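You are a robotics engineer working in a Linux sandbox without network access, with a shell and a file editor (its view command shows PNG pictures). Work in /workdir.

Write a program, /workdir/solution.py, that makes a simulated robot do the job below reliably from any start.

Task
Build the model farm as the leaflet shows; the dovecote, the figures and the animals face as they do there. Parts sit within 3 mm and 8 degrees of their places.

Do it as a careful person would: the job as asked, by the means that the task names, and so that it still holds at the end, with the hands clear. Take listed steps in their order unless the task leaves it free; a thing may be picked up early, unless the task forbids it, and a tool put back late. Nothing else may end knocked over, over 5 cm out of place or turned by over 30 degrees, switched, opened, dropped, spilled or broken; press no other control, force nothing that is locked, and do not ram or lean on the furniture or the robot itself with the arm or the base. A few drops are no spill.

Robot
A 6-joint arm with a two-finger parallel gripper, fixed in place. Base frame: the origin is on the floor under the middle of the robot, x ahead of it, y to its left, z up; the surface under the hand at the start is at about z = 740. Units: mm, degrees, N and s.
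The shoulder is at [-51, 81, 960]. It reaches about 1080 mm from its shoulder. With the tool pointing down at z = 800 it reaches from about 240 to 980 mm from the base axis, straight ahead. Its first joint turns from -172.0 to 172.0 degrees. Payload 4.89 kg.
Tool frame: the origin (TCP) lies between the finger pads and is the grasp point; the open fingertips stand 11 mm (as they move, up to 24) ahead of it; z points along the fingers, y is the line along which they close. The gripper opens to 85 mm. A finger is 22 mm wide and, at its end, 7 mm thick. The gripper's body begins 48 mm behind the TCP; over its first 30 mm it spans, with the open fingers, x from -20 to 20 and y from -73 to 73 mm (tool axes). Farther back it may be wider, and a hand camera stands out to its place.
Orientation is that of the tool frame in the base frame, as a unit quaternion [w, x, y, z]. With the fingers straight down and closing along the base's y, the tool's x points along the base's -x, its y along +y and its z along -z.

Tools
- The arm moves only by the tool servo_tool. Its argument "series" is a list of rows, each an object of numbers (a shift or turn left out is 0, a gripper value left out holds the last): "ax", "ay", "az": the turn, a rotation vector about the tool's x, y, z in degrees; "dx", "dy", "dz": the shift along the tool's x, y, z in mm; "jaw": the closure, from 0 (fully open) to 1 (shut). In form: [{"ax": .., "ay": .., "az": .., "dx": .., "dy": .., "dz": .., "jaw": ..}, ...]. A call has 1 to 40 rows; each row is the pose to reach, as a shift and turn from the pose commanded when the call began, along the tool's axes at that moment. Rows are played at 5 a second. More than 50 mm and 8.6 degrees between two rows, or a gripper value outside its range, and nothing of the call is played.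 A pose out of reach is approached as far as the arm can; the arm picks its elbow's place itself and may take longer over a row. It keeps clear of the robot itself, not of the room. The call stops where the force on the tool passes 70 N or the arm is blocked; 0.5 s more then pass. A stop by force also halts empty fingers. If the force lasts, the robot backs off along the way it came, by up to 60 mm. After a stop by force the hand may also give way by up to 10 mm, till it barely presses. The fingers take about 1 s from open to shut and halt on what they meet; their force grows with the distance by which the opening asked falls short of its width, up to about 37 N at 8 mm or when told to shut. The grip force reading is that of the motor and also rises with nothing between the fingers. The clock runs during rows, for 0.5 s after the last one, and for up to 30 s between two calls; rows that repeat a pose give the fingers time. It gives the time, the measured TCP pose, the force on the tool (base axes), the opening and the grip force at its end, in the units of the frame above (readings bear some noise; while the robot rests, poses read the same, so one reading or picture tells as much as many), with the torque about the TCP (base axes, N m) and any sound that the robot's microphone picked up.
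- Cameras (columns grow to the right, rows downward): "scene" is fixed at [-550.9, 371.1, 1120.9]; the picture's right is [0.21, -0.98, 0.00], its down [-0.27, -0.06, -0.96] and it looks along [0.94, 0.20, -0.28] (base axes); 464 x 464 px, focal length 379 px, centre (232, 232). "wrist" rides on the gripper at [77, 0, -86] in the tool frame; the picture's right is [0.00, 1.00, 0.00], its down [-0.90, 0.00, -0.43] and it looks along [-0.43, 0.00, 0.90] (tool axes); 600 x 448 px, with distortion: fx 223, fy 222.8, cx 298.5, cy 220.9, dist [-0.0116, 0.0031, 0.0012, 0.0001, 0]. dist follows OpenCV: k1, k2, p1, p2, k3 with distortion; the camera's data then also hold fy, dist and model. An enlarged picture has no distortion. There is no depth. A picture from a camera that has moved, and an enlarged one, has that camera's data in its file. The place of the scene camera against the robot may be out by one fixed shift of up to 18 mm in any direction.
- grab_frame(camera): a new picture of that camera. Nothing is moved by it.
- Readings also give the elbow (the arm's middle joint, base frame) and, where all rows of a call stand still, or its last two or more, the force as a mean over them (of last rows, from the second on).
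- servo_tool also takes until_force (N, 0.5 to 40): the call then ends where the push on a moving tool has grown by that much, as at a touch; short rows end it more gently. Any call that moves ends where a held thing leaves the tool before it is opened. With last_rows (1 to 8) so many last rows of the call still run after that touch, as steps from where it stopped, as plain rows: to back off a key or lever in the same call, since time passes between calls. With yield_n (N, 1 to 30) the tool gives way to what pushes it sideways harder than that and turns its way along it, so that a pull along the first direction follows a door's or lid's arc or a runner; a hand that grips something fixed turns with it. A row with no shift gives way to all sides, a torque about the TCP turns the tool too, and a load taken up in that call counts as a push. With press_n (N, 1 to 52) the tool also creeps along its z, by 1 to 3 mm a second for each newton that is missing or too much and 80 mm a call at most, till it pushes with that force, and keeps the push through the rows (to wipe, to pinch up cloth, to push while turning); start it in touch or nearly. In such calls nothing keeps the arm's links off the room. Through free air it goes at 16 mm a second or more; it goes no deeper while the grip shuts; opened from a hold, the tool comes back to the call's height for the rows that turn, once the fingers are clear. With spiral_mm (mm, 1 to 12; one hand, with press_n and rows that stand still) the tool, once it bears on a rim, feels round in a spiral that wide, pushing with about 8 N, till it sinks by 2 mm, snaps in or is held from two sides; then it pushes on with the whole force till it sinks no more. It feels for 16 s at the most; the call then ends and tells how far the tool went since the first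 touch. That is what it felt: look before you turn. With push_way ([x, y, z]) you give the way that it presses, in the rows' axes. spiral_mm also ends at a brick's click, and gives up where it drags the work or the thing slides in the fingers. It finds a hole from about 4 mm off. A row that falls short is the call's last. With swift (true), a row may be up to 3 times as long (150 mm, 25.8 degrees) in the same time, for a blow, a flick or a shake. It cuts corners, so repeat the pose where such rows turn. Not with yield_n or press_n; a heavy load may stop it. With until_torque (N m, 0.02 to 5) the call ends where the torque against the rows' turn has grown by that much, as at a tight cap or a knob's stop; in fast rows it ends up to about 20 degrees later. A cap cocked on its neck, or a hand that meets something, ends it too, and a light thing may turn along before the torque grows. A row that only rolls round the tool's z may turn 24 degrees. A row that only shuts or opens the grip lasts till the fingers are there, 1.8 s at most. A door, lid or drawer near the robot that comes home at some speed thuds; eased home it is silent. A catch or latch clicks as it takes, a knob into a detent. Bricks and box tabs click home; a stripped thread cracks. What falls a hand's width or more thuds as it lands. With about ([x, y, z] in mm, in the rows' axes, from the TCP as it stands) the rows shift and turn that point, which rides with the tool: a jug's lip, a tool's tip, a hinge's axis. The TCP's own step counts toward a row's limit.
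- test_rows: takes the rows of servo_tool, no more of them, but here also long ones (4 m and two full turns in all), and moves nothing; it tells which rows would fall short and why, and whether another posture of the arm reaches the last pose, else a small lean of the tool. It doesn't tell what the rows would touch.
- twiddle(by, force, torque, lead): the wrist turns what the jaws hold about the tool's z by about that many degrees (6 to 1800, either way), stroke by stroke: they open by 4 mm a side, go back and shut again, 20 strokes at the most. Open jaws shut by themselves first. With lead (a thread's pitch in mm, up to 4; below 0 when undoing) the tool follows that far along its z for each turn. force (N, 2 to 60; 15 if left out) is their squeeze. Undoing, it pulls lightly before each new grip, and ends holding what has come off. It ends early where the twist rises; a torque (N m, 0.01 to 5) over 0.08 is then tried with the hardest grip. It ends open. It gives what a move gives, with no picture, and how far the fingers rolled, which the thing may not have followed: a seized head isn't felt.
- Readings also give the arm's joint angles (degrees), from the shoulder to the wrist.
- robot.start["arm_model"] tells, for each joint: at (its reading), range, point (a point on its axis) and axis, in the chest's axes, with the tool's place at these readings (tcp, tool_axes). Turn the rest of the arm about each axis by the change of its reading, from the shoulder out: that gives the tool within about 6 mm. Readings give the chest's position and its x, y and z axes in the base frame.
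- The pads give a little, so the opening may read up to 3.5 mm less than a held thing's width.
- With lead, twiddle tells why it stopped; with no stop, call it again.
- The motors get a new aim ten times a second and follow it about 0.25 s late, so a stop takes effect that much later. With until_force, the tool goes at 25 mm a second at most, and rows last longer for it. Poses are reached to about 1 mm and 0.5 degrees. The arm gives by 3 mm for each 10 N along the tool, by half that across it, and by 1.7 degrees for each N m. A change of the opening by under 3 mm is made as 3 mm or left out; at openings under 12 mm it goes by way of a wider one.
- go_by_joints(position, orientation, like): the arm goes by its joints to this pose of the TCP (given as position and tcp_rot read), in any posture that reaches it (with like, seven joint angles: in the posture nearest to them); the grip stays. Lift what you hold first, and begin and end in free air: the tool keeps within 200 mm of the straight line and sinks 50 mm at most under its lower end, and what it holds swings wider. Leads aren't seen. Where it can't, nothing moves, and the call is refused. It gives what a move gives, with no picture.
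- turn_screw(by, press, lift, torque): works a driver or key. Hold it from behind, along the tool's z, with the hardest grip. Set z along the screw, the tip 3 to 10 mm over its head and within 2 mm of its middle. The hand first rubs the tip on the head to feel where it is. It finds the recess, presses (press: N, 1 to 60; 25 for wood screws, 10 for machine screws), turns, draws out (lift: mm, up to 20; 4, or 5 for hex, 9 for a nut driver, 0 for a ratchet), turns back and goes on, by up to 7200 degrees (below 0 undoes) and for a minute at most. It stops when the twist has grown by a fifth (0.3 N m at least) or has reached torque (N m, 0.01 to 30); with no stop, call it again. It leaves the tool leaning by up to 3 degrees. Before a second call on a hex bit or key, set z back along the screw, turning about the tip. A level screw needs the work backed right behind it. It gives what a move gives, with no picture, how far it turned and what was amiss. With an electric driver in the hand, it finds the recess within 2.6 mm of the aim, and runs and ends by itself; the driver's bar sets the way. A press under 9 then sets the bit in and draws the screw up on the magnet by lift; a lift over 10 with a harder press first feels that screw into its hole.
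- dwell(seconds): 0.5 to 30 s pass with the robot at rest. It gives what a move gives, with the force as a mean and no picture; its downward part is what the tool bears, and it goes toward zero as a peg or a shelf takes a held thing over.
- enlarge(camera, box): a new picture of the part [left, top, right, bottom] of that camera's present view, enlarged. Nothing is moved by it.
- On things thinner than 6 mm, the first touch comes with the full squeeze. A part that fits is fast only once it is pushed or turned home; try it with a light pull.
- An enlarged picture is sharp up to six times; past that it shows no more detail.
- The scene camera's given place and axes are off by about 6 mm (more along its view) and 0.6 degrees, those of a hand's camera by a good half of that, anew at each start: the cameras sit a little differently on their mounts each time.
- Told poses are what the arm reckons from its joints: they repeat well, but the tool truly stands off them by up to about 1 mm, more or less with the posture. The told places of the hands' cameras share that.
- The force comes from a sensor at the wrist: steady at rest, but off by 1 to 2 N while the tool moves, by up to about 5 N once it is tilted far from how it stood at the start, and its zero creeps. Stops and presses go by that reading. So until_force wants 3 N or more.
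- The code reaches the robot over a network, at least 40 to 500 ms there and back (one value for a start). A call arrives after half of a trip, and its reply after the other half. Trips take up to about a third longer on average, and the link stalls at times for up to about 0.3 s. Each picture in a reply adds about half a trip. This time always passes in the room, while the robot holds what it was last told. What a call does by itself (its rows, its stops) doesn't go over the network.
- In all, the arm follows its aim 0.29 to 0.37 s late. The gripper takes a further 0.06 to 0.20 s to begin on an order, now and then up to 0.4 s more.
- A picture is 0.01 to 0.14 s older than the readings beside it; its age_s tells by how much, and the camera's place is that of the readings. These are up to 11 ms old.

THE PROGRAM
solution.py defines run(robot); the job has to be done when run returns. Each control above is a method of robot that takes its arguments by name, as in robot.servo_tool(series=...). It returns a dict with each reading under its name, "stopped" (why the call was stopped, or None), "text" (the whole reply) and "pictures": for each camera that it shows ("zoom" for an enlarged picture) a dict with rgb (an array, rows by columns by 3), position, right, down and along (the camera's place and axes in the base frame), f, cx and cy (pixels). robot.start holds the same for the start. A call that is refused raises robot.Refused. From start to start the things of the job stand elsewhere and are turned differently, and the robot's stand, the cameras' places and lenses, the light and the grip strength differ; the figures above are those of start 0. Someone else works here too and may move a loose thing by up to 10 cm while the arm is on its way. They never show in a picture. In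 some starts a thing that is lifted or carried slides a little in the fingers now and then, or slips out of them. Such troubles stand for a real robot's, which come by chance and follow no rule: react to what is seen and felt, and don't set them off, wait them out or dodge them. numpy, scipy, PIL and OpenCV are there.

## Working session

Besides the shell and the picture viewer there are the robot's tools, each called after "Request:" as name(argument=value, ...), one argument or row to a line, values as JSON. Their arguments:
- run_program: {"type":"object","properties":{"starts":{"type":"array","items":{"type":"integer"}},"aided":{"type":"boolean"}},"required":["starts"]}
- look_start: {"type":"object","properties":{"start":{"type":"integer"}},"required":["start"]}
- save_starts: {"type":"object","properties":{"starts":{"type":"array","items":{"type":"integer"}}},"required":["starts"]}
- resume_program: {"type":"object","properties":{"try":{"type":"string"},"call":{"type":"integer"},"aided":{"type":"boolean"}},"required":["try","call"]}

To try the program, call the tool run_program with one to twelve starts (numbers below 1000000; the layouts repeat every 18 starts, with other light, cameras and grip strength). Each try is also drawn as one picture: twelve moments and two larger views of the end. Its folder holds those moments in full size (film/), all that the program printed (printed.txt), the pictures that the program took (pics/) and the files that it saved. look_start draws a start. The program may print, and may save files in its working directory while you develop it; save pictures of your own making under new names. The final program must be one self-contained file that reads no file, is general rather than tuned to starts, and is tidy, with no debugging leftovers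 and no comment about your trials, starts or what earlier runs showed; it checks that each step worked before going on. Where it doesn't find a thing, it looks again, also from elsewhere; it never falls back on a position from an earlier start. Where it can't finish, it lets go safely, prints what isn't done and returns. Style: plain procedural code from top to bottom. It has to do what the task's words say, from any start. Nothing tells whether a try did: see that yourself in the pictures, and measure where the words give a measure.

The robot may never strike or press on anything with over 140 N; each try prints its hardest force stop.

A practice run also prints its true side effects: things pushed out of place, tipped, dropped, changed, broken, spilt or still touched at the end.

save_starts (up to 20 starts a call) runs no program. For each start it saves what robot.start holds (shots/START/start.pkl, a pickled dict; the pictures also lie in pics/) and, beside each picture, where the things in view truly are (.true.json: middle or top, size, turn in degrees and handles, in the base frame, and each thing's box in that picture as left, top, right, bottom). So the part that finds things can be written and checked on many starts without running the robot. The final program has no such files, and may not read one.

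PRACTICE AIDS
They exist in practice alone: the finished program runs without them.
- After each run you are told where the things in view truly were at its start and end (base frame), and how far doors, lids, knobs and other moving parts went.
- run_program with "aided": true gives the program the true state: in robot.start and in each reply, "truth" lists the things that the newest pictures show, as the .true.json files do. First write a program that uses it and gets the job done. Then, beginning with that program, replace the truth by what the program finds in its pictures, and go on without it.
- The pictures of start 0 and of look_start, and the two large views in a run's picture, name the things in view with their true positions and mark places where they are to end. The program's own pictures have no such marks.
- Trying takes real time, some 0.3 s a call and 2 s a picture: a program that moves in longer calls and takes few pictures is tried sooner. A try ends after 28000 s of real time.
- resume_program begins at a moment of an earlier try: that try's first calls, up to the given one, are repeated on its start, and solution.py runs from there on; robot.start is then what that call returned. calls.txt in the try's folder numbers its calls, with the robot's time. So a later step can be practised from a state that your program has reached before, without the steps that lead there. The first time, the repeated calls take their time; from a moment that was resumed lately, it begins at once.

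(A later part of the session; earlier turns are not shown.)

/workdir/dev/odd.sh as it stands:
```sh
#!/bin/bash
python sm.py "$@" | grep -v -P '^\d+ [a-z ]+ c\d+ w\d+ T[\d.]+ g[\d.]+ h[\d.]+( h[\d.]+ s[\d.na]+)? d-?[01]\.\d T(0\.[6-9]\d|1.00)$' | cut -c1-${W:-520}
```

View /workdir/runs/025_start2534/film.png

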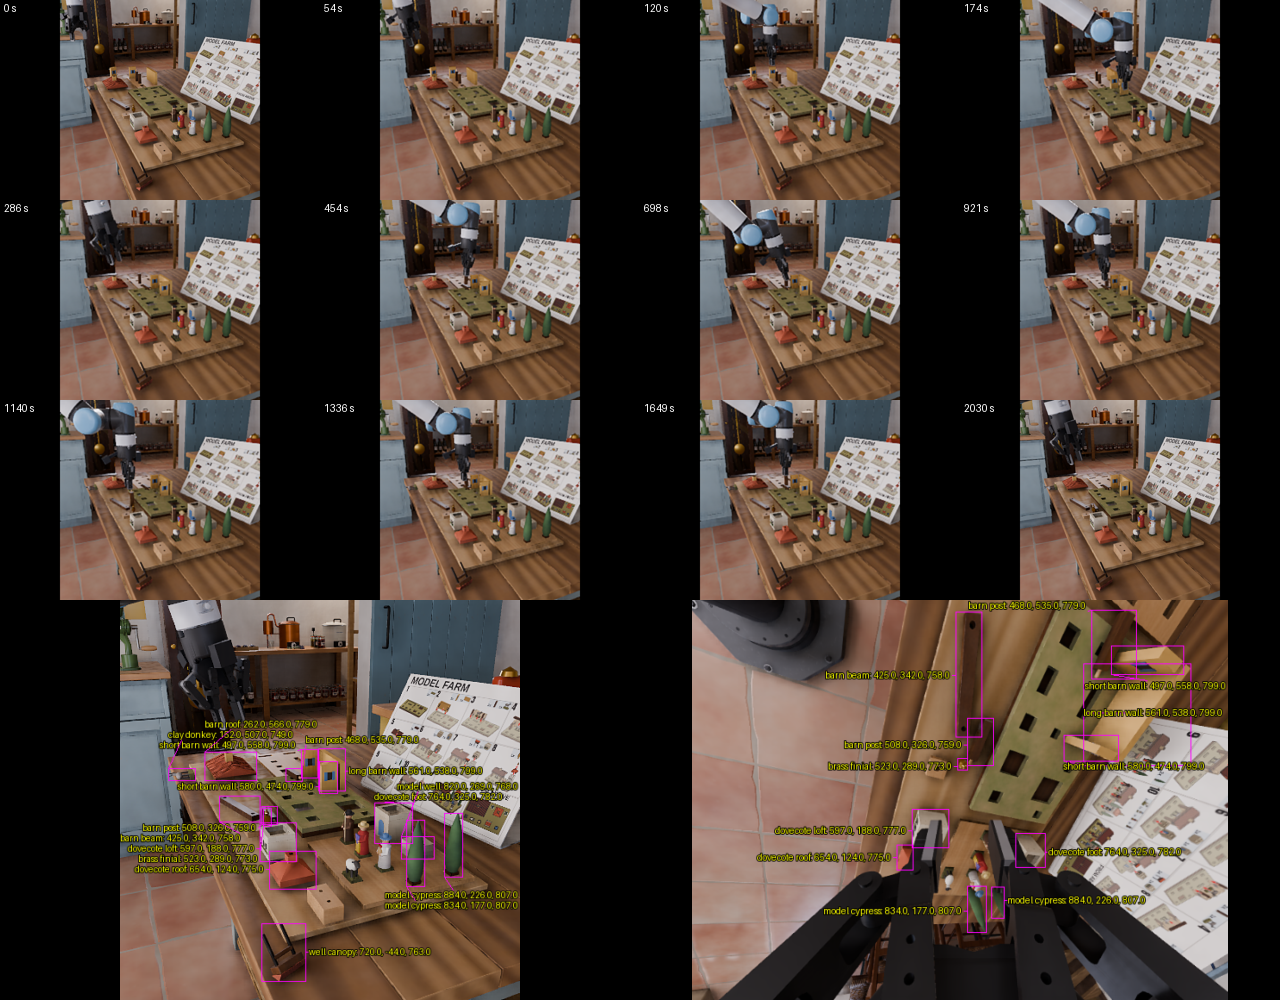

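```bash
cd /workdir/dev && cat dtrace.py; ls ../runs/025_start2534 | head; W=1200 ./odd.sh 025_start2534 | head -40
```

```text
import pickle, time, os
cv2.setNumThreads(1)
_T0 = time.time()
_N = [0]
np.set_printoptions(suppress=True, linewidth=220, precision=2)
def trace(job, what, *a):
    f = open("trace.txt", "a")
    if what == "move":
        r, T, o = a
        job.t = r["t"]; _N[0] += 1
        D = inverse(T) @ job.tool
        extra = [l for l in r["text"].split("\n") if l.split(":")[0] not in ("t", "position", "mean force", "tcp_rot", "contact_force", "ft_torque", "grip_width", "finger_force", "elbow", "chest position", "chest axes", "joint angles", "joints allow a turn about the tool's z of")]
        print(f"  mv t={r['t']:.1f} at", job.tool[:3, 3], "err", job.tool[:3, 3] - T[:3, 3], turn_vector(D), "F", job.force, "gap", r["grip_width"], r["finger_force"], o or "", r["stopped"] or "", extra or "", file=f)
    elif what == "snap":
        v = a[0]; v.n = _N[0] = _N[0] + 1
        os.makedirs("v", exist_ok=True)
        pickle.dump(dict(told=v.told, told_f=v.told_f, centre=v.centre, size=v.size, tool=v.tool, gap=job.gap, farm=job.farm, mount=job.mount, truth=a[1].get("truth"),
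                         png=cv2.imencode(".png", v.rgb)[1]), open(f"v/{v.n:04d}.pkl", "wb"))
        print(f"  snap {v.n}", file=f)
    else:
        print(f"[{getattr(job, 't', 0):.0f}s real {time.time() - _T0:.0f} cpu {time.process_time():.0f}]", what, *[np.round(x, 2) if isinstance(x, (float, np.ndarray)) else x for x in a], file=f)
calls.txt
film
film.png
pics
printed.txt
solution.py
trace.txt
v
== 025_start2534
150 short wall c1 w12 T1.00 g12.0 h0.94 h0.93 s1.00 d12.7 PR5.0 d14.7 GA4.7 h0.94 h0.95 s1.00 d7.6 SP-0.3 T1.00
249 post c2 w14 T0.98 g13.9 !stopped in row 20: the held thing left the tool; the command <post 0.38 [-135. -3. 10.] t0 y0> <post 1.00 [-176. 1. 27.] t89 y31>
286 post c3 w14 T1.00 g13.9 h0.88 h0.90 s1.00 d24.4 d24.2 GA14.2 h0.85 h0.82 s1.00 d10.0 SP8.0 d8.5 GA-1.5 h0.84 h0.80 s1.00 d8.3 d8.4 d8.1 d8.3 d8.2 d8.3 d8.4 d8.2 d8.4 d8.3 d8.0 d8.5 d8.4 d8.4 GA-1.6 H#207:0.76>0.85[4,0,-6d] h0.82 s1.00 d8.6 d8.6 d8.7 d8.4 d8.6 d8.5 d8.5 d8.5 d8.6 d8.5 d8.5 d8.6 d8.4 h0.73 <564 lost post 0.33 0.39> <post 0.83 [-175. -2. 27.] t90 y11>
564 post c4 w14 T1.00 g13.9 h0.90 h0.90 s1.00 d24.5 d24.2 GA14.2 h0.81 h0.82 s1.00 d9.6 SP9.2 d9.6 GA-0.4 h0.84 h0.75 s0.98 d9.4 d9.4 d9.5 d9.4 d9.3 d9.5 d9.5 d9.4 d9.5 d9.4 d9.3 d9.4 d9.5 d9.6 GA-0.4 h0.84 h0.78 s1.00 d9.5 d9.4 d9.6 d9.8 d9.6 d9.7 d9.6 d9.6 d9.5 d9.6 d9.7 d9.5 d9.8 h0.72 <note plate 0.96 [1.18 1.02 0.01] -0.07>
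858 post c5 w14 T0.99 g13.9 h0.87 h0.84 s0.99 d24.2 d24.1 GA14.1 h0.81 h0.76 s1.00 d9.9 SP8.9 d9.5 GA-0.5 h0.79 h0.73 s1.00 d9.5 d9.4 d9.2 d9.5 d9.5 d9.3 d9.7 d9.4 d9.4 d9.5 d9.4 d9.5 d9.5 d9.4 GA-0.6 h0.77 h0.79 s1.00 d9.8 d9.8 d9.6 d9.4 d9.8 d9.3 d9.7 d9.4 d9.8 d9.5 d9.8 d9.5 d9.6 h0.63
1135 post c6 w14 T1.00 g13.9 h0.87 h0.88 s1.00 d24.1 d23.9 GA13.9 h0.80 h0.77 s1.00 d10.3 SP8.5 d9.2 GA-0.8 h0.79 h0.77 s1.00 d8.9 d8.9 d9.1 d9.1 d8.8 d9.1 d9.0 d8.9 d9.0 d8.7 d8.7 d9.2 d9.0 d9.2 GA-0.8 h0.80 h0.85 s1.00 d9.0 d8.9 d9.0 d8.9 d9.0 d8.7 d8.8 d9.1 d8.8 d8.8 d8.6 d9.1 d8.9 h0.62
1409 post c6 w14 T0.93 g13.9 h0.87 h0.88 s1.00 d24.3 d24.0 GA14.0 h0.83 h0.87 s1.00 d10.1 SP6.6 d7.0 GA-3.0 h0.80 h0.74 s1.00 d7.0 d7.3 d6.9 d7.1 d7.0 d7.1 d7.1 d7.1 d7.2 d6.9 d7.0 d7.1 d7.1 d7.1 GA-2.9 H#721:0.78>0.84[-3,-0,-0d] h0.81 s1.00 d7.0 d7.0 d7.0 d6.9 d6.7 d7.1 d7.1 d7.0 d7.1 d6.9 d7.1 d7.2 d7.0 H#763:0.60>0.82[6,-3,-11d]
1690 post c7 w14 T0.77 g13.9 h0.87 h0.88 s1.00 d24.0 d24.0 GA14.0 h0.81 h0.79 s1.00 d10.3 SP8.7 d9.3 GA-0.7 h0.73 h0.73 s1.00 d9.1 d9.1 d9.1 d9.3 d9.1 d9.2 d9.3 d9.3 d9.3 d9.0 d8.8 d9.5 d9.3 d9.1 GA-0.9 h0.79 h0.70 s1.00 d9.2 d10.3 d10.2 d10.3 d10.4 d10.2 d10.0 d10.1 d10.3 d10.1 d10.1 d10.3 d10.2 H#889:0.63>0.84[12,-0,-18d]
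1965 post c8 w14 T0.44 g0.0 <post 0.48 [ 1. -114. -0.] t0 y-0> <post 1.08 [ 2. -115. 7.] t90 y-62>
```

```bash
cd /workdir/dev && cat src/h_plan.py
```

```text
# ------------------------------------------------------------------------------------------------------------- grips

TABLE_AREA = ((-560, 550), (-254, 135))
PAD = 36  # the length of a finger's pad
LANES = np.array([0, 3, 7, 11, 15, 19, 24, 32, 45, 60])
BITES = np.array([5.5, 7.5, 9.5, 12, 15, 18, 21, 25, 29, 34, 40, 47, 55, 63])
SPARES = {5: 2.5, 9: 1, 16: 0}  # by how much the fingers may be opened wider than the part, and the cost of it
REGRIP = 9  # the cost of putting a part down and taking it up anew


def closing_ways(kind):
    """The directions along which the fingers may close on a part: across two opposite flats."""
    if kind.build in FIGURES:
        return [X] + [apply(turn(Z, a), X) for a in range(18, 180, 36)]
    if kind.build is cypress:
        return [apply(turn(Z, a), X) for a in range(15, 180, 30)]
    if kind.build is finial:
        return [apply(turn(Z, a), X) for a in np.arange(22.5, 180, 45)]
    return [X, Y, Z]


def pinches(points, facing, centre, spacing):
    """The sound pinches of a part that is given in the tool's axes: rows of the TCP, the width and a flaw.

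    facing is the part of each point's normal that lies along the closing direction. Of pinches that lie closer
    together than spacing, the best is kept.
    """
    best = {}
    for lane in np.unique(np.r_[LANES, -LANES]) + centre[0]:
        aside = np.abs(points[:, 0] - lane)
        if (aside < 7).sum() < 10:
            continue
        near = aside < 23
        (x, y, z), aside, normal = points[near].T, aside[near], facing[near]
        tips = z[aside < 11].min() + BITES[:, None]
        pad = (aside < 10) & (z < tips - 1) & (z > tips - PAD)
        high, low = np.where(pad, y, -999).max(1, keepdims=True), np.where(pad, y, 999).min(1, keepdims=True)
        bulging = ((y > high + 1.2) | (y < low - 1.2)) & (z < tips + 2) & ((aside < 13) | (z < tips - PAD))
        sides = pad & (y > high - .5) & (normal > .96), pad & (y < low + .5) & (normal < -.96)
        for k in np.flatnonzero((np.minimum(sides[0].sum(1), sides[1].sum(1)) > 1) & ~bulging.any(1)):
            width = (high - low)[k, 0]
            patches = [np.c_[x[side[k]], z[side[k]]] for side in sides]
            middles = [patch.mean(0) for patch in patches]
            sizes = [np.sqrt(patch.var(0).sum()) for patch in patches]
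            depth = tips[k, 0] - finger_tip(min(width, 85))
            skew = np.linalg.norm(middles[0] - middles[1]) - sum(sizes)
            if 4 < width < 77 and skew < 2 and z.min() > depth - 43 and points[:, 2].min() > depth - 56:
                contact = np.mean(middles, 0)
                flaw = ((np.linalg.norm(contact - centre[::2]) + 12) / (np.mean(sizes) + 2) * .7 + max(skew + 2, 0) * .3
                        + abs(contact[0] - lane) * .25 + abs(lane - centre[0]) * .03
                        + max(7 - tips[k, 0] + contact[1], 0) * .4)
                group = k, round((lane - centre[0]) / spacing)
                if flaw < best.get(group, [11])[-1]:
                    best[group] = lane, (high + low)[k, 0] / 2, depth, width, flaw
    return best.values()


def holds(kind, way):
    """The pieces of a part that may be pinched along a direction, as sets of their numbers."""
    return [range(len(kind.body.hulls))] + [[0], [1]] * int(kind.build is canopy and way[0] == 1)


def find_grips(kind):
    """All sound grips of a part: the tool's poses in the part's frame, the widths and the flaws."""
    if kind.grips is None:
        skin, tools, rows = kind.body.skin, [], []
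        spacing = 4 if kind.build is cypress else 16  # the cypresses' places are tight
        for y, pieces in [(way, pieces) for way in closing_ways(kind) for pieces in holds(kind, way)]:
            points, normals, mine = skin.at[:5000], skin.normal[:5000], np.isin(skin.piece[:5000], pieces)
            for degrees in range(0, 360, 15):
                z = apply(turn(y, degrees), unit(np.cross(y, X if abs(y[0]) < .5 else Z)))
                axes = np.c_[np.cross(y, z), y, z]
                for *place, width, flaw in pinches(points[mine] @ axes, normals[mine] @ y, kind.centre @ axes, spacing):
                    rest = points[~mine][:600] @ axes - place
                    if all((gaps(hand(min(round(width) + spare, 85)).front, rest) > 1).all() for spare in (0, 8, 16)):
                        tools += [pose(axes @ place, axes), pose(axes @ place, axes * (-1, -1, 1))]
                        rows += [(width, flaw)] * 2
        widths, flaws = np.array(rows).T
        kind.grips = SimpleNamespace(tools=np.array(tools), widths=widths.round().astype(int), flaws=flaws)
    return kind.grips


@functools.cache
def sweep(width, spare):
    """Points of the hand as it opens from a width and draws back."""
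    shut, wide = hand(width).cloud, hand(min(width + spare, 85)).cloud
    return np.vstack([wide, shut[shut[:, 2] > finger_tip(width) - 3], wide[::5] - 20 * Z, wide[2::5] - 45 * Z])


def lean_cost(cosines):
    degrees = np.degrees(np.arccos(np.clip(cosines, -1, 1)))
    return np.where(degrees < 62, (degrees / 28) ** 2 + degrees / 30, np.inf)


def room_cost(job, tools, widths, spares):
    """For tool poses: a cost for leaning, awkward postures and lack of room, and the best of the spare openings."""
    costs = np.full((len(spares), len(tools)), np.inf)
    fit = leeway(job, np.array([tools, raised(tools, 70), raised(tools @ pose(-45 * Z), 70)])).min(0) > 3
    base = lean_cost(-tools[:, 2, 2]) + 2 * (leeway(job, tools) < 40)
    for width in np.unique(widths):
        chosen = np.flatnonzero(fit & np.isfinite(base) & (widths == width))
        for number, (spare, cost) in enumerate(spares.items()):
            room = headroom(job.wide, tools[chosen], sweep(width, spare))
            costs[number, chosen] = np.where(room[0] > 1.2, cost + (2, 4, 1.5) @ np.clip(1 - room / 5, 0, 1), np.inf)
            chosen = chosen[room[0] > 1.2]
    return base + costs.min(0), np.array(list(spares))[costs.argmin(0)]


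def rest_pose(kind, down):
    """The part at rest on the board with this direction pointing down, its centre over the origin."""
    T = turn_onto(down, -Z) @ pose(-kind.centre)
    return raised(T, -apply(T, kind.corners)[:, 2].min())


def rest_costs(kind):
    """For each way that the part can rest and each grip: the cost of that grip on open ground."""
    grips = find_grips(kind)
    costs = np.full((len(kind.rests), len(grips.tools)), np.inf)
    for number, down in enumerate(kind.rests):
        tools = rest_pose(kind, down) @ grips.tools
        leans = lean_cost(-tools[:, 2, 2])
        for width in np.unique(grips.widths):
            chosen = np.flatnonzero(np.isfinite(leans) & (grips.widths == width))
            room = (tools[chosen, 2, :3] @ sweep(width, 9).T).min(1) + tools[chosen, 2, 3]
            costs[number, chosen] = np.where(room > 2, leans[chosen] + 7 * np.clip(1 - room / 5, 0, 1), np.inf)
    return costs


def blind(job, tools, spot):
    """For each tool pose: whether something stands between the hand's camera and the spot."""
    eyes = (tools @ job.camera)[:, None, :3, 3]
    line = spot + (eyes - spot) * np.linspace(.1, 1, 25)[:, None]
    return (line[..., 2] < job.heights.take(cells(line))).any(1)


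def goal_costs(job, place):
    """For each grip: the cost of setting the part into its place with it, and the part's pose there."""
    kind, grips = place.kind, find_grips(place.kind)
    goals = place.pose @ np.array(kind.alike)
    mouth = place.pose[:3, 3] + (kind.depth + 5) * Z
    costs = np.array([room_cost(job, goal @ grips.tools, grips.widths, {6: 0})[0]
                      + 1.5 * blind(job, raised(goal @ grips.tools, kind.depth), mouth) for goal in goals])
    return costs.min(0), goals[costs.argmin(0)]


def find_plan(job, part, place):
    """The cheapest grip for the part as it lies. It leads to the place, or else to a rest from where a better grip
    can be had. Gives None if there is no way."""
    kind, grips = part.kind, find_grips(part.kind)
    map_heights(job, part)
    direct, goals = goal_costs(job, place)
    resting = rest_costs(kind)
    onward = direct = direct + grips.flaws
    for _ in range(3):
        seconds = resting + onward
        detours = resting + .6 * grips.flaws + seconds.min(1, keepdims=True) + REGRIP
        rests, onward = np.where(detours.min(0) < direct, detours.argmin(0), -1), np.minimum(detours.min(0), direct)
    tools = part.pose @ grips.tools
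    useful = np.flatnonzero(np.isfinite(onward))
    costs, spares = room_cost(job, tools[useful], grips.widths[useful], SPARES)
    costs += onward[useful] + sum(4 * np.exp(-np.linalg.norm(grips.tools[useful] - failed, axis=(1, 2)) / 8)
                                                  for failed in part.failed)
    for best in np.argsort(costs)[:40]:
        k = useful[best]
        if np.isfinite(costs[best]):
            second = seconds[rests[k]].argmin()
            first, *others = ((grips.tools[n], grips.widths[n]) for n in (k, second, second ^ 1))  # camera on either side
            goal = goals[k] if rests[k] < 0 else free_spot(job, part, kind.rests[rests[k]], [first], others)
            if goal is not None:
                return SimpleNamespace(number=k, grip=grips.tools[k], width=grips.widths[k], spare=spares[best],
                                       goal=goal, final=rests[k] < 0, cost=costs[best])
    return None


def free_spot(job, part, down, firsts, seconds):
    """A pose on the bare board with room all round, in which one of the first grips and one of the second can be used.
    A grip is the tool's pose in the part's frame and the width."""
    kind = part.kind
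    lying = rest_pose(kind, down)
    spots = np.array([(x, y, 0) for x in range(-375, 376, 25) for y in (-165, -140, -115, -60)])
    poses = np.array([pose(spot) @ turn(Z, yaw) @ lying for spot in spots for yaw in range(0, 360, 30)])
    ring = apply(lying, kind.cloud[::3]) * (1, 1, 0)
    halo = apply(inverse(lying), np.vstack([ring + 12 * way for way in (X, -X, Y, -Y)]))
    poses = poses[(headroom(job.wide[-1:], poses, halo)[0] > -.5) & (headroom([-job.heights], poses, halo)[0] < .5)]
    costs = np.linalg.norm(poses[:, :2, 3], axis=1) / 200
    for grips in (firsts, seconds):
        costs += np.min([room_cost(job, poses @ tool, np.full(len(poses), width), {16: 0})[0] for tool, width in grips], 0)
    return poses[costs.argmin()] if np.isfinite(costs).any() else None


def find_slide(job, part, place):
    """For a part that is hemmed in: the shift along the ground after which it can be gripped best, or None."""
    start, best = part.pose, (np.inf, None)
    if apply(start, part.kind.corners)[:, 2].min() > PLATE_TOP + 5:
        return None
    map_heights(job, part)
    level = job.heights.take(cells(apply(start, part.kind.centre)))
    for length, heading in itertools.product((10, 25), range(0, 360, 45)):
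        shift = apply(turn(Z, heading), length * X)
        path = np.array([pose(shift * share) @ start for share in (.3, .6, 1)])
        below = job.heights.take(cells(cube(apply(path[-1], part.kind.centre), 12)))
        if headroom([job.heights], path, part.kind.cloud).min() > -2.5 and on_table(apply(path[-1], part.kind.centre), 14):
            part.pose = path[-1]
            plan = find_plan(job, part, place)
            if plan is not None:
                best = min(best, (plan.cost + length / 10 + np.abs(below - level).mean(), shift), key=lambda entry: entry[0])
    part.pose = start
    return best[1]


def on_table(point, margin):
    return all(low + margin < value < high - margin for value, (low, high) in zip(point, TABLE_AREA))
```

```bash
cd /workdir/dev && cat src/e_arm.py src/c_kinds.py
```

```text
# ----------------------------------------------------------------------------------------------------------- heights

MAP_CORNER, MAP_SIZE = np.array([-800, -400]), (850, 1600)
MARGINS = (1, 3, 7)


def raise_heights(heights, shape, T):
    """Enters a shape's upper side into a height map of 1 mm cells."""
    planes = shape.planes @ inverse(T)
    for corners, faces in zip(shape.corners, np.split(planes, shape.first[1:])):
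        corners = apply(T, corners)[:, :2] - MAP_CORNER
        x0, y0 = np.maximum(corners.min(0), 0).astype(int)
        x1, y1 = np.clip(corners.max(0) + 2, 0, MAP_SIZE[::-1]).astype(int)
        x, y = np.arange(x0, x1) + MAP_CORNER[0], np.arange(y0, y1)[:, None] + MAP_CORNER[1]
        top, bottom = np.full((len(y), len(x)), 1e4), np.full((len(y), len(x)), -1e4)
        for a, b, c, d in faces:
            if c > -1e-4:
                top = np.minimum(top, (.2 * np.hypot(a, b) - d - a * x - b * y) / max(c, 1e-4))
            else:
                bottom = np.maximum(bottom, (.2 * np.hypot(a, b) - d - a * x - b * y) / c)
        patch = heights[y0:y1, x0:x1]
        patch[:] = np.where(top >= bottom, np.maximum(patch, top), patch)
    return heights


def map_heights(job, without=None):
    """Maps the furniture and all known parts but one, as they are and widened by each of the margins."""
    job.heights = job.ground.copy()
    for part in job.parts:
        if part is not without and part.pose is not None:
            raise_heights(job.heights, part.kind.body, part.pose)
    job.wide = [cv2.dilate(job.heights, cv2.getStructuringElement(cv2.MORPH_ELLIPSE, (2 * m + 1, 2 * m + 1)))
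                for m in MARGINS]


def cells(points):
    column = np.clip((points[..., 0] + (.5 - MAP_CORNER[0])).astype(np.int32), 0, MAP_SIZE[1] - 1)
    return np.clip((points[..., 1] + (.5 - MAP_CORNER[1])).astype(np.int32), 0, MAP_SIZE[0] - 1) * MAP_SIZE[1] + column


def spread(poses, points):
    """The points as each of the poses places them."""
    return points.astype(np.float32) @ poses[:, :3, :3].astype(np.float32).swapaxes(1, 2) + poses[:, None, :3, 3].astype(np.float32)


def headroom(maps, poses, cloud):
    """For each map and pose: how high the cloud stays above the map."""
    room = [np.zeros((len(maps), 0))]
    for first in range(0, len(poses), 100):
        points = spread(poses[first:first + 100], cloud)
        where = cells(points)
        room.append([(points[..., 2] - heights.take(where)).min(1) for heights in maps])
    return np.hstack(room)


# --------------------------------------------------------------------------------------------------------------- arm

def posture(job, tools):
    """How the arm stands for tool poses: the angles of its first two joints and its last one, the fifth joint's axis,
    the span from shoulder to wrist and the wrist's distance from the robot's column."""
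    tools = job.farm @ tools
    x, z = tools[..., :3, 0], tools[..., :3, 2]
    wrist = tools[..., :3, 3] - 242 * z - job.shoulder
    radius = np.hypot(wrist[..., 0], wrist[..., 1])
    swing = np.arctan2(wrist[..., 1], wrist[..., 0]) - np.arcsin(np.minimum(1, 133.9 / radius))
    across = np.stack([-np.sin(swing), np.cos(swing), 0 * swing], -1)
    axis = unit(np.cross(across, z))
    ahead, up = ((wrist + 100 * axis) * np.cross(across, Z)).sum(-1), (wrist + 100 * axis)[..., 2]
    span = np.hypot(ahead, up)
    tilt = np.arctan2(ahead, up) - np.arccos(np.clip((425 ** 2 + span ** 2 - 392 ** 2) / (2 * 425 * span), -1, 1))
    roll = np.arctan2((np.cross(axis, x) * z).sum(-1), (axis * x).sum(-1))
    return SimpleNamespace(swing=np.degrees(swing), tilt=np.degrees(tilt), roll=np.degrees(roll),
                           axis=axis @ job.farm[:3, :3], span=span, radius=radius)


def leeway(job, tools):
    """About how far each tool pose lies within the arm's reach: the joints' ranges bound it, and the robot's body."""
    arm = posture(job, tools)
    body = np.interp(arm.swing, (16, 24, 30, 36, 50, 72, 110), (-90, -38, -24, -17, -13, -12, 2))
    return np.min([812 - arm.span, arm.span - 195, arm.radius - 215, 2 * (173 - np.abs(arm.roll)), 6 * (arm.tilt - body)], 0)


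def raised(T, height):
    return pose((0, 0, height)) @ T


def glide(job, start, end, stride=45., bow=0):
    """Poses from start to end: the tool tilts the short way, the last joint turns evenly and the TCP goes straight, or
    in a bow away from the robot."""
    rolls = posture(job, np.array([start, end])).roll
    outward = unit(((start + end)[:3, 3] / 2 - apply(inverse(job.farm), job.shoulder)) * (1, 1, 0))
    count = max(1, int(np.ceil((np.linalg.norm(end[:3, 3] - start[:3, 3]) + 4 * abs(bow)) / stride)))
    while True:
        shares = np.linspace(0, 1, count + 1)
        poses = start + (end - start) * shares[:, None, None]
        poses[:, :3, 3] += bow * (1 - np.abs(2 * shares - 1) ** 3)[:, None] * outward
        z = poses[:, :3, 2] = unit(poses[:, :3, 2])
        axis, roll = posture(job, poses).axis, np.radians(np.interp(shares, (0, 1), rolls))[:, None]
        poses[:, :3, 0] = axis * np.cos(roll) + np.cross(z, axis) * np.sin(roll)
        poses[:, :3, 1] = np.cross(z, poses[:, :3, 0])
        turns = Rotation.from_matrix(poses[:-1, :3, :3].swapaxes(1, 2) @ poses[1:, :3, :3]).magnitude()
        if np.degrees(turns.max()) < 8 or count > 300:
            return list(poses[1:])
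        count += 1


def read(job, reply):
    job.told = pose(reply["position"], Rotation.from_quat(reply["tcp_rot"], scalar_first=True).as_matrix())
    job.tool = inverse(job.farm) @ job.told
    job.gap = reply["grip_width"]
    job.force = np.array(reply.get("mean force", reply["contact_force"])) @ job.farm[:3, :3]


def move(job, poses, gap=None, **options):
    """Leads the tool through the poses and tells whether it got to the last.

    Rows count from the commanded pose, which is not told; job.aim reckons it and is drawn towards the readings.
    """
    for first in range(0, len(poses), 36):
        series = []
        for T in poses[first:first + 36]:
            step = inverse(job.aim) @ T
            row = dict(zip(("dx", "dy", "dz", "ax", "ay", "az"), np.r_[step[:3, 3], turn_vector(step)].round(3).tolist()))
            series.append(row if gap is None else dict(row, jaw=float(np.clip(1 - gap / 85, 0, 1))))
        reply = job.robot.servo_tool(series=series, **options)
        read(job, reply)
        trace(job, "move", reply, T, options)  # DEV
        off = inverse(T) @ job.tool
        far = np.linalg.norm(off[:3, 3])
        job.aim = job.tool if reply["stopped"] or far > 1.6 else T @ nudge(np.r_[off[:3, 3], turn_vector(off)] / 4)
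        if reply["stopped"] or far > 6:
            return False
    return True


def go(job, target, gap=None, stride=45., **options):
    """Goes straight to a pose and comes to rest there."""
    return move(job, glide(job, job.tool, target, stride) + [target] * 2, gap, **options)


def set_jaw(job, gap):
    reply = job.robot.servo_tool(series=[{"jaw": float(np.clip(1 - gap / 85, 0, 1))}] * 3)
    read(job, reply)
    trace(job, "move", reply, job.tool, {"jaw": gap})  # DEV


def feel(job, way, steps, force=4):
    """Moves the tool along a direction in such steps till it meets something. Tells whether it did."""
    poses = [pose(way * length) @ job.aim for length in np.cumsum(steps)]
    return not move(job, poses + poses[-1:], until_force=force)


def clear_of_all(job, tool, gap):
    """The tool's pose, raised till the hand clears everything however far it is shut."""
    cloud = np.vstack([hand(round(gap * share)).cloud for share in (0, .5, 1)])
    return raised(tool, max(0, 9 - headroom(job.wide[1:2], tool[None], cloud)[0, 0]))


def route(job, target, cloud, bow):
    """Poses that lead up, over everything in the cloud's way and down to the target."""
    line = np.array([job.tool] + glide(job, job.tool, target, 11, bow))
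    levels = ndimage.maximum_filter1d(line[:, 2, 3] - headroom(job.wide[-1:], line, cloud)[0] + 18, 13)
    levels = np.maximum(levels, line[:, 2, 3])
    line[:, 2, 3] = np.minimum(np.maximum.accumulate(levels), np.maximum.accumulate(levels[::-1])[::-1])
    poses = glide(job, job.tool, line[0], 30) + [line[0]] * 2 if line[0, 2, 3] > job.tool[2, 3] else []
    stops = np.r_[0:len(line) - 1:4, len(line) - 1]
    poses += [T for start, end in zip(line[stops], line[stops[1:]]) for T in glide(job, start, end, 48)] + [line[-1]] * 2
    return poses + (glide(job, line[-1], target, 25) + [target] * 2 if line[-1, 2, 3] > target[2, 3] else [])


def travel(job, target, gap=None, load=np.zeros((0, 3))):
    """Goes to the target by the route that keeps within reach best. load is a cloud of what the hand holds."""
    cloud = np.vstack([hand(round(job.gap)).cloud, hand(round(job.gap if gap is None else gap)).cloud, load])
    routes = []
    for bow in (0, 60, -60, 120, -120, 200):
        poses = route(job, target, cloud, bow)
        routes.append((np.sum(np.minimum(leeway(job, np.array(poses)), 0) ** 2), poses))
        if routes[-1][0] == 0:
            break
    if len(routes) > 1:  # DEV
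        trace(job, "routes", [int(r[0]) for r in routes])  # DEV
    return move(job, min(routes, key=lambda entry: entry[0])[1], gap)


# ------------------------------------------------------------------------------------------------------------ camera

def snap(job, points):
    """An enlarged picture from the hand's camera that just holds the points."""
    camera = job.tool @ job.camera @ nudge(job.mount)
    local = apply(inverse(camera), points)
    pixels = np.clip(job.lens.centre + job.lens.told_f * local[:, :2] / np.maximum(local[:, 2:], 1), 0, job.lens.size)
    half = min(max(50, *np.ptp(pixels, axis=0) * (.5, .67) + 3), job.lens.size[0] / 2 - 3) * np.array([1, .747])
    middle = np.clip((pixels.min(0) + pixels.max(0)) / 2, half, job.lens.size - half)
    reply = job.robot.enlarge(camera="wrist", box=np.r_[middle - half, middle + half].astype(int).tolist())
    view = place_view(make_view(reply["pictures"]["zoom"]), job.farm, job.mount)
    view.tool, view.hand = job.told, [(hand(round(job.gap)).front, job.tool, 1)]
    trace(job, "snap", view, reply)  # DEV
    return view


def cube(middle, half):
    return np.array(list(itertools.product((-1, 1), repeat=3))) * half + middle


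def viewpoint(job, target, azimuth, slant, distance, side=None):
    """A tool pose, high above all loose parts, from which the camera sees the target about as wished. The azimuth
    tells where the camera stands, seen from the target; side tells where it should lie, seen from the tool."""
    leans = [np.eye(4)] + [turn(apply(turn(Z, a), X), lean) for lean in (14, 28, 40) for a in range(0, 360, 30)]
    axes = np.array([lean @ turn(Z, yaw) @ turn(X, 180) for lean in leans for yaw in range(0, 360, 20)])
    rays = unit([(x, y, 1) for x in (-.45, 0, .45) for y in (-.27, -.5)]) @ job.camera[:3, :3].T
    offsets = np.array([job.camera[:3, 3] + ray * distance * k for ray in rays for k in (1, 1.15, 1.35)])
    tools = np.repeat(axes[:, None], len(offsets), 1)
    tools[..., :3, 3] = target - spread(axes, offsets)
    tools = tools.reshape(-1, 4, 4)
    tools = tools[(leeway(job, tools) > 12) & (posture(job, tools).tilt > -14) & (tools[:, 2, 3] > 150)]
    sight = (tools @ job.camera)[:, :3, 3] - target
    wish = apply(turn(Z, azimuth) @ turn(Y, slant), Z)
    seconds = np.maximum(np.linalg.norm(tools[:, :3, 3] - job.tool[:3, 3], axis=1) / 220,
                         np.abs(posture(job, tools).roll - posture(job, job.tool).roll) / 40)
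    cost = (np.linalg.norm(unit(sight) - wish, axis=1) * 8 + np.linalg.norm(sight, axis=1) / distance * 4
            + (1 + tools[:, 2, 2]) * 3 + seconds * .4)
    if side is not None:
        cost -= tools[:, :3, 0] @ apply(turn(Z, side), X) * 8
    tools = tools[np.argsort(cost)[:400]]
    clear = headroom(job.wide[-1:], tools, hand(85).cloud[::3])[0] > 40
    return tools[clear.argmax()] if clear.any() else None


def look(job, middle, half, azimuth, slant, distance, side=None):
    """Takes the camera to a viewpoint and pictures a box. Gives a list of one view, or of none."""
    tool = viewpoint(job, middle, azimuth, slant, distance, side)
    if tool is None:
        return []
    if not travel(job, tool):
        read(job, job.robot.dwell(seconds=1))
    return [snap(job, cube(middle, half))]


# ------------------------------------------------------------------------------------------------------------- kinds

# For each shape: how many turns about its upright axis look alike, how deep it goes into its place, and the slots
# that the trays have for it.
KINDS = {long_wall: (2, 10, [(-275, 80)]), short_wall: (2, 10, [(-389.5, 80), (-389.5, 5)]),
         post: (4, 10, [(-325, 10), (-275, 10)]), donkey: (1, 10, [(-220, 10)]), beam: (2, 10, []),
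         barn_roof: (2, 7, []), well: (2, 10, [(300, 65)]), dovecote_foot: (1, 10, [(220, 65)]), canopy: (2, 14, []),
         dovecote_loft: (1, 8, []), dovecote_roof: (4, 8, []), finial: (8, 12, []),
         cypress: (4, 10, [(375, 80), (375, 10)]), sheep: (1, 10, [(325, -70)]), shepherd: (1, 10, [(210, -20)]),
         flower_seller: (1, 10, [(265, -20)]), hen_keeper: (1, 10, [(320, -10)])}

# The leaflet's steps in their order: the shape, its place and the shapes that it is lined up with, if not the plate.
STEPS = [(short_wall, (-134, 39, 10), []), (short_wall, (-16, 39, 10), []), (long_wall, (-75, 70, 10), []),
         (post, (-134, -3, 10), []), (post, (-16, -3, 10), []), (donkey, (-75, 25, 10), []),
         (beam, (-75, -3, 73), [post]), (barn_roof, (-75, 35, 78), []),
         (well, (50, -48, 10), []), (dovecote_foot, (80, 45, 10), []),
         (canopy, (50, -48, 28), [well]), (dovecote_loft, (80, 45, 62), [dovecote_foot]),
         (dovecote_roof, (80, 45, 104), [dovecote_loft]), (finial, (80, 45, 139), [dovecote_roof]),
         (cypress, (27, 62, 10), []), (cypress, (132, 55, 10), []), (sheep, (-73, -60, 10), []),
         (shepherd, (-127, -58, 10), []), (flower_seller, (-15, -58, 10), []), (hen_keeper, (115, -52, 10), [])]

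SIGHTS = unit([p for p in itertools.product(range(-2, 3), repeat=3) if 2 in np.abs(p)])
SPOTS = 200


def resting_faces(shape, centre, tipping):
    """The directions that can point down with the shape at rest, even if it is tipped by so many degrees."""
    planes = ConvexHull(shape.every - centre).equations
    faces = []
    for normal in planes[np.argsort(-planes[:, 3]), :3]:
        rays = apply(turn_onto(Z, normal), [apply(turn(Z, a) @ turn(X, tipping), Z) for a in range(0, 360, 45)])
        exits = planes[(rays @ planes[:, :3].T / -planes[:, 3]).argmax(1), :3]
        if (exits @ normal > .9995).all() and all(face @ normal < .99 for face in faces):
            faces.append(normal)
    return faces


def edges_seen(shape, eye):
    chosen = facing_edges(shape, eye)[0][:2 * SPOTS]
    return chosen[~hidden(shape, shape.rim.at[chosen], eye, -.05)]


def make_kind(build):
    folds, depth, slots = KINDS[build]
    shape, body = model(build()), model(bulk(build))
    centre = np.average([(c.min(0) + c.mean(0) * 2 + c.max(0)) / 4 for c in body.corners], 0, [h.area for h in body.hulls])
    spots, normals = shape.skin.at[:SPOTS], shape.skin.normal[:SPOTS]
    showing = np.array([np.maximum(normals @ way, 0) * ~hidden(shape, spots, 500 * way, -.05) for way in SIGHTS])
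    lines = np.array([np.resize(edges_seen(shape, 500 * way), SPOTS) for way in SIGHTS])
    alike = [turn(Z, 360 * k / folds) for k in range(folds)]
    if build in (beam, long_wall):
        alike += [T @ pose(2 * shape.middle) @ turn(X, 180) for T in alike]
    play = [turn(X, lean) for lean in ((0, -3.5, 3.5, -7, 7) if build is canopy else (0,))]  # loose in its holes
    corners = body.every[ConvexHull(body.every).vertices]
    carved = build in (donkey, sheep, cypress, *FIGURES)
    true = trimmed(shape, (shape.rim.piece == 0) | (RANDOM.random(len(shape.rim.at)) < (.15 if carved else 1)))
    marks = trimmed(shape, cdist(shape.rim.at * (-1, -1, 1), shape.rim.at).min(1) > 1.2) if folds == 1 else None
    return SimpleNamespace(build=build, name=build.__name__.replace("_", " "), shape=shape, body=body, true=true,
                           marks=marks, centre=centre, alike=alike, depth=depth, slots=slots, lines=lines,
                           showing=showing.astype(np.float32), corners=corners, play=play, grips=None,
                           cloud=np.vstack([corners, body.rim.at[:250], body.skin.at[:150]]),
                           lies=[-Z] + resting_faces(body, centre, 0), rests=resting_faces(body, centre, 4))


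def make_parts(lawn):
    """One record for each part and one for each place; places are in the order of the steps."""
    kinds = {build: make_kind(build) for build in KINDS}
    parts = [SimpleNamespace(kind=kinds[build], pose=None, last=None, failed=[]) for build, _, _ in STEPS]
    places = []
    for build, at, bearers in STEPS:
        pieces = [(material, points + spot) for other, spot, _ in STEPS if other in bearers for material, points in other()]
        near = np.linalg.norm((lawn.rim.at - at)[:, :2], axis=1) < 130
        seat = model(pieces, 1., 1e4) if bearers else trimmed(lawn, near)
        places.append(SimpleNamespace(kind=kinds[build], pose=pose(at), bearers=bearers, seat=seat, tries=0))
    return parts, places
```

```bash
cd /workdir/dev && W=700 ./odd.sh 025_start1807 025_start2522 025_start2523 025_start2526 025_start2536
```

```text
== 025_start1807
99 short wall c1 w12 T0.99 g12.1 h0.90 h0.88 s0.90 d3.5 PR3.3 T0.99
157 short wall c19 w38 T0.88 g37.8 h0.96 h0.96 s0.86 d-0.1 <note plate 0.9 [-0.01 -0.18 -0.02] 0.02> T0.93
213 long wall c1 w12 T1.00 g12.1 h0.92 h0.94 s0.83 d10.1 PR9.9 d10.5 GA0.5 h0.90 h0.92 s0.73 d0.4 T1.00
279 post c2 w14 T1.00 g14.0 h0.85 h0.83 s0.94 d3.2 PR-0.8 T0.98
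319 post c2 w14 T0.98 g14.0 h0.90 h0.87 s0.97 d9.5 PR9.4 d9.8 GA-0.2 h0.90 h0.84 s0.97 d9.5 SP-0.0 T0.99
416 beam c3 w18 T0.83 g17.9 H#193:0.71>0.87[-0,4,-2d] h0.86 snan d-1.9 T0.89
558 canopy c13 w40 T0.99 g40.2 h0.96 h0.97 s1.00 d-0.7 <note plate 0.88 [-0.04 -0.06 -0.02] -0.02> T0.93
837 sheep c2 w34 T0.89 g33.1 h0.65 h0.68 s0.82 d9.1 PR8.9 d9.9 GA-0.1 H#368:0.65>0.87[0,-0,-1d] h0.76 s0.92 d7.1 SP-0.5 T0.76
909 shepherd c3 w19 T0.91 g19.1 h0.81 h0.84 s0.67 d12.6 PR12.5 d13.1 GA3.1 h0.85 h0.86 s0.70 d0.5 T0.80
== 025_start2522
156 short wall c1 w38 T0.99 g38.0 h0.87 h0.87 s1.00 d8.9 PR3.2 T0.94
280 post c2 w14 T0.97 g14.0 h0.89 h0.85 s0.94 d7.6 PR2.1 T0.89
317 donkey c6 w17 T0.99 g16.8 h0.89 h0.91 s0.98 d8.7 PR0.7 T0.90
458 dovecote foot c1 w48 T0.94 g48.1 h0.87 h0.85 s0.84 d8.9 PR2.9 T0.93
496 canopy HOP c33 w4 T0.97 g0.0 <canopy 0.97 [ 394. -109. 7.] t79 y81>
535 canopy HOP c35 w4 T0.94 g9.9(blocked) <canopy 0.97 [ 394. -108. 7.] t79 y82>
562 canopy HOP c38 w4 T0.97 g0.0 <canopy 0.92 [ 393. -108. 7.] t79 y81>
597 canopy HOP c40 w4 T0.95 g4.4 h0.73
631 canopy c10 w40 T0.94 g40.0 h0.95 h0.95 s1.00 d-0.2 T0.93 <note straighten 3.37 1.55> s0.86 T0.95
840 cypress c5 w24 T0.86 g23.9 h0.75 h0.82 s1.00 d10.3 PR10.2 d10.0 GA-0.0 h0.74 h0.84 s1.00 d8.3 SP0.3 T0.84
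918 sheep c2 w34 T0.98 g33.6 h0.75 h0.75 s0.98 d7.3 PR1.8 T0.82
955 shepherd c3 w19 T0.88 g19.1 h0.82 h0.85 s0.91 d3.0 PR2.8 T0.79
== 025_start2523
227 post c2 w14 T0.98 g14.0 h0.85 h0.86 s1.00 d4.3 PR0.1 T0.93
330 beam HOP c35 w12 T1.00 g12.0 h0.90
433 well c2 w38 T1.00 g38.0 h0.94 h0.91 s0.99 d7.3 PR0.1 T0.99
469 dovecote foot c1 w48 T1.00 g48.0 h0.86 h0.89 s0.87 d8.6 PR0.4 T0.99
637 cypress c10 w20 T0.88 g21.2 H#296:0.60>0.80[3,-3,-0d] h0.69 s1.00 d3.9 PR3.8 T0.89
683 cypress c5 w24 T0.94 g24.0 h0.78 h0.79 s0.94 d8.6 PR0.7 T0.87
826 hen keeper c1 w19 T0.82 g19.2 h0.76 h0.82 s0.98 d9.5 PR0.5 <note plate 0.77 [0.12 0.26 0. ] 0.11> T0.73
== 025_start2526
144 short wall c1 w12 T1.00 g12.0 h0.94 h0.94 s1.00 d7.7 PR-0.1 T1.00
215 post c2 w14 T0.95 g14.0 h0.90 h0.76 s1.00 d1.8 PR0.1 T0.93
452 canopy c13 w40 T0.94 g40.0 h0.92 h0.95 s1.00 d-0.0 T0.95 <note straighten 3.52 1.55> s0.88 T0.93
641 cypress c5 w24 T0.91 g24.4 h0.81 h0.75 s0.97 d8.4 PR0.3 T0.86
684 sheep c2 w34 T0.98 g33.2 H#329:0.64>0.88[1,0,-5d] h0.82 s1.00 d7.6 PR0.5 T0.87
== 025_start2536
110 short wall c1 w12 T0.99 g11.8 h0.94 h0.94 s1.00 d8.0 PR1.1 T1.00
450 well c2 w38 T1.00 g38.1 h0.96 h0.92 s1.00 d7.8 PR0.1 T1.00
532 canopy HOP c28 w40 T0.90 g40.0 h0.87
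577 canopy c12 w40 T0.65 g40.0 H#237:0.58>0.92[0,3,-6d] h0.92 s1.00 d12.4 PR12.2 d16.6 GA2.5 H#247:0.86>0.92[1,1,-2d] h0.92 s1.00 d12.3 SP9.3 d10.9 GA-3.1 h0.90 h0.89 s1.00 d10.9 d11.1 d10.7 d10.6 d11.1 d11.0 d11.0 d11.0 d10.9 d11.1 d11.0 d10.7 d10.8 d10.9 GA-3.1 h0.90 h0.89 s1.00 d10.7 d10.9 d11.1 d10.8 d10.7 d11.1 d11.0 d11.1 d10.9 d11.1 d10.9 d10.9 d10.6 h0.91 <892 lost canopy 0.81 3.71> <canopy 1.05 [ -44. -122. 2.] t78 y120>
892 canopy c14 w40 T0.95 g39.6 h0.85 h0.85 s1.00 d-0.9 T0.92 <note straighten 3.69 1.55> s0.74 T0.95
1174 sheep c2 w34 T0.98 g33.3 H#464:0.58>0.75[0,4,-6d] h0.68 s0.97 d5.8 PR5.3 d10.2 GA0.2 H#474:0.55>0.77[3,-0,-7d] h0.78 s0.97 d1.7 PR1.5 T0.84
1238 shepherd c4 w19 T0.89 g19.2 h0.85 h0.83 s0.91 d1.6 PR1.4 T0.83
```

```bash
cd /workdir/dev && cat hc.py | head -50; grep -n "canopy" ../runs/025_start2536/trace.txt | sed 's/HELD.*//' | cut -c1-230 | head -30
```

```text
from lib import *
import re
parts,places=make_parts(model(plate(),area=1e4)); K={p.kind.name:p.kind for p in parts}
NAME={'long wall':'long barn wall','short wall':'short barn wall','post':'barn post','beam':'barn beam','finial':'brass finial','well':'model well','cypress':'model cypress','donkey':'clay donkey','canopy':'well canopy','shepherd':'clay shepherd'}
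def cases(run):
    """one record per see_held call"""
    out=[]; placed=[]; cur=[]
    for l in open(f'/workdir/runs/{run}/trace.txt'):
        if l.startswith('  snap'): snap=int(l.split()[1])
        m=re.search(r'PLAN (.*) (True|False) (.*)',l)
        if m:
            if cur and cur[0].final: placed=placed+[(cur[0].kind,cur[0].to)]
            n=[float(x) for x in re.findall(r'-?\d+\.?\d*',m[3])]; k=K[m[1]]; cur=[]; final=m[2]=='True'; to=np.array(n[-3:])
        if '] held' in l:
            H=np.eye(4); H[:3]=np.array(eval(l.split('HELD')[1])).reshape(3,4); H[:3,:3]=Rotation.from_matrix(H[:3,:3]).as_matrix()
            n=[float(x) for x in re.findall(r'-?\d+\.?\d*',l.split('held')[1].split('HELD')[0])]
            c=SimpleNamespace(run=run,kind=k,prior=H,held=cur[0].held if cur else H,snap=snap,first=not cur,final=final,to=to,best=n[0] if n else 0,placed=[(a.shape,pose(b),.5) for a,b in placed if np.linalg.norm(b-to)>3],left=None)
            cur.append(c); out.append(c)
        if ('] down' in l or '] spiral' in l):
            for c in cur: c.left=float(l.split()[-1])
    return out
def truth_of(c,v):
    if not v.truth: return None
    T=v.tool@c.held; mid=apply(T,c.kind.body.middle)
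    ts=[t for t in v.truth if t['name']==NAME.get(c.kind.name,c.kind.name) or t['name'].endswith(c.kind.name)]
    if not ts: return None
    t=min(ts,key=lambda t:np.linalg.norm(t['centre']-mid))
    return (np.array(t['centre'])-mid)@v.tool[:3,:3],t['tilt']-angle(T[:3,2],Z) if abs(t['tilt']-angle(T[:3,2],Z))<90 else t['tilt']-angle(T[:3,2],-Z)
if __name__=='__main__':
  for run in sys.argv[1:]:
    row=[]
    for c in cases(run):
        v=loadv(run,c.snap); t=truth_of(c,v)
        if t is not None and (np.abs(t[0]).max()>1.7 or abs(t[1])>1.6): row.append(f"{c.kind.name}#{c.snap}{t[0].round(0).astype(int).tolist()}t{t[1]:.0f}")
    print(run,*row)
82:[110s real 126 cpu 10] choose canopy
92:[110s real 134 cpu 19] choose canopy 0.91 [ 405. -196.   34.] t144 y-153; 0.62 [ 405. -202.   38.] t153 y-150; 0.52 [ -59. -264.    1.] t81 y117; 0.50 [ -57. -289.    3.] t78 y122; 0.28 [ -61. -266.   20.] t104 y27;
339:[532s real 631 cpu 41] PLAN canopy False 28.22 40 16 [ -0.   -22.1   35.24] y [-1. -0. -0.] z [0.   0.87 0.5 ] from [ 404.77 -196.38   33.73] to [ -11.   -165.      1.83]
343:[544s real 640 cpu 41] there canopy 0.9 [-0.12  0.63  0.01] [ 0.    0.   -0.08]
347:[552s real 648 cpu 41] gripped canopy True 40 40.0
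352:[566s real 667 cpu 41] held canopy 0 0.87 0.87 [-0.11  0.38 -0.08] [-0.13  0.51  0.2 ] 
357:[577s real 679 cpu 41] PLAN canopy True 11.53 40 16 [ -0.   -13.3   68.94] y [1. 0. 0.] z [ 0.    0.5  -0.87] from [ -10.89 -164.66    1.83] to [ 50. -48.  28.]
360:[584s real 686 cpu 42] there canopy 0.65 [-0.08  0.14 -0.  ] [-0.   -0.   -0.07]
364:[593s real 693 cpu 42] gripped canopy True 40 40.0
368:[601s real 706 cpu 42] held canopy 11 0.58 0.92 [0.12 0.03 3.31] [ 0.   -5.58 -0.05] 
371:[604s real 710 cpu 42] held canopy 0 0.92 0.92 [0.11 0.05 0.07] [-0.    0.27 -0.05] 
385:[623s real 737 cpu 42] held canopy 7 0.86 0.92 [1.03 0.02 1.2 ] [ 0.03 -2.4  -0.08] 
388:[626s real 740 cpu 42] held canopy 0 0.92 0.92 [-0.3   0.02 -0.01] [ 0.04 -0.22 -0.08] 
402:[661s real 793 cpu 42] held canopy 0 0.9 0.9 [-0.06 -0.02 -0.  ] [ 0.03  0.08 -0.03] 
405:[663s real 797 cpu 42] held canopy 0 0.89 0.89 [-0.09 -0.01 -0.03] [ 0.03 -0.08 -0.05] 
465:[766s real 935 cpu 43] held canopy 0 0.9 0.92 [-0.16  0.02 -0.03] [ 0.   -0.19 -0.03] 
468:[769s real 939 cpu 43] held canopy 0 0.89 0.89 [ 0.14 -0.01  0.01] [ 0.02  0.39 -0.03] 
523:[867s real 1057 cpu 43] held canopy 0 0.91 0.91 [-0.39  0.   -0.06] [ 0.01 -0.54 -0.01] 
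543:[892s real 1085 cpu 44] review canopy 0.81 3.71
549:[892s real 1086 cpu 44] choose canopy 1.05 [ -44. -122.    2.] t78 y120; 0.08 [ 51. -49.  28.] t0 y0; 0.07 [ 51. -48.  28.] t4 y0;
550:[892s real 1086 cpu 44] PLAN canopy True 13.92 40 16 [ -0.   -17.22  47.73] y [-1. -0. -0.] z [ 0.    0.5  -0.87] from [ -43.91 -121.85    1.83] to [ 50. -48.  28.]
553:[900s real 1093 cpu 44] there canopy 0.95 [1.49 0.11 0.  ] [ 1.76 -3.02 -0.03]
557:[908s real 1101 cpu 44] gripped canopy True 40 39.6
561:[918s real 1113 cpu 45] held canopy 0 0.85 0.85 [ 0.33  0.1  -0.01] [-0.05 -0.44 -0.05] 
564:[921s real 1117 cpu 45] held canopy 0 0.85 0.85 [ 0.1   0.02 -0.1 ] [ 0.   -0.15 -0.03] 
573:[935s real 1136 cpu 45] there canopy 0.92 [0.26 0.45 0.4 ] [-3.69  0.01 -0.01]
585:[953s real 1158 cpu 45] there canopy 0.95 [ 0.48 -0.63  0.02] [ 0.08  0.07 -0.03]
840:[1373s real 1641 cpu 68] review canopy 0.87 0.62
```

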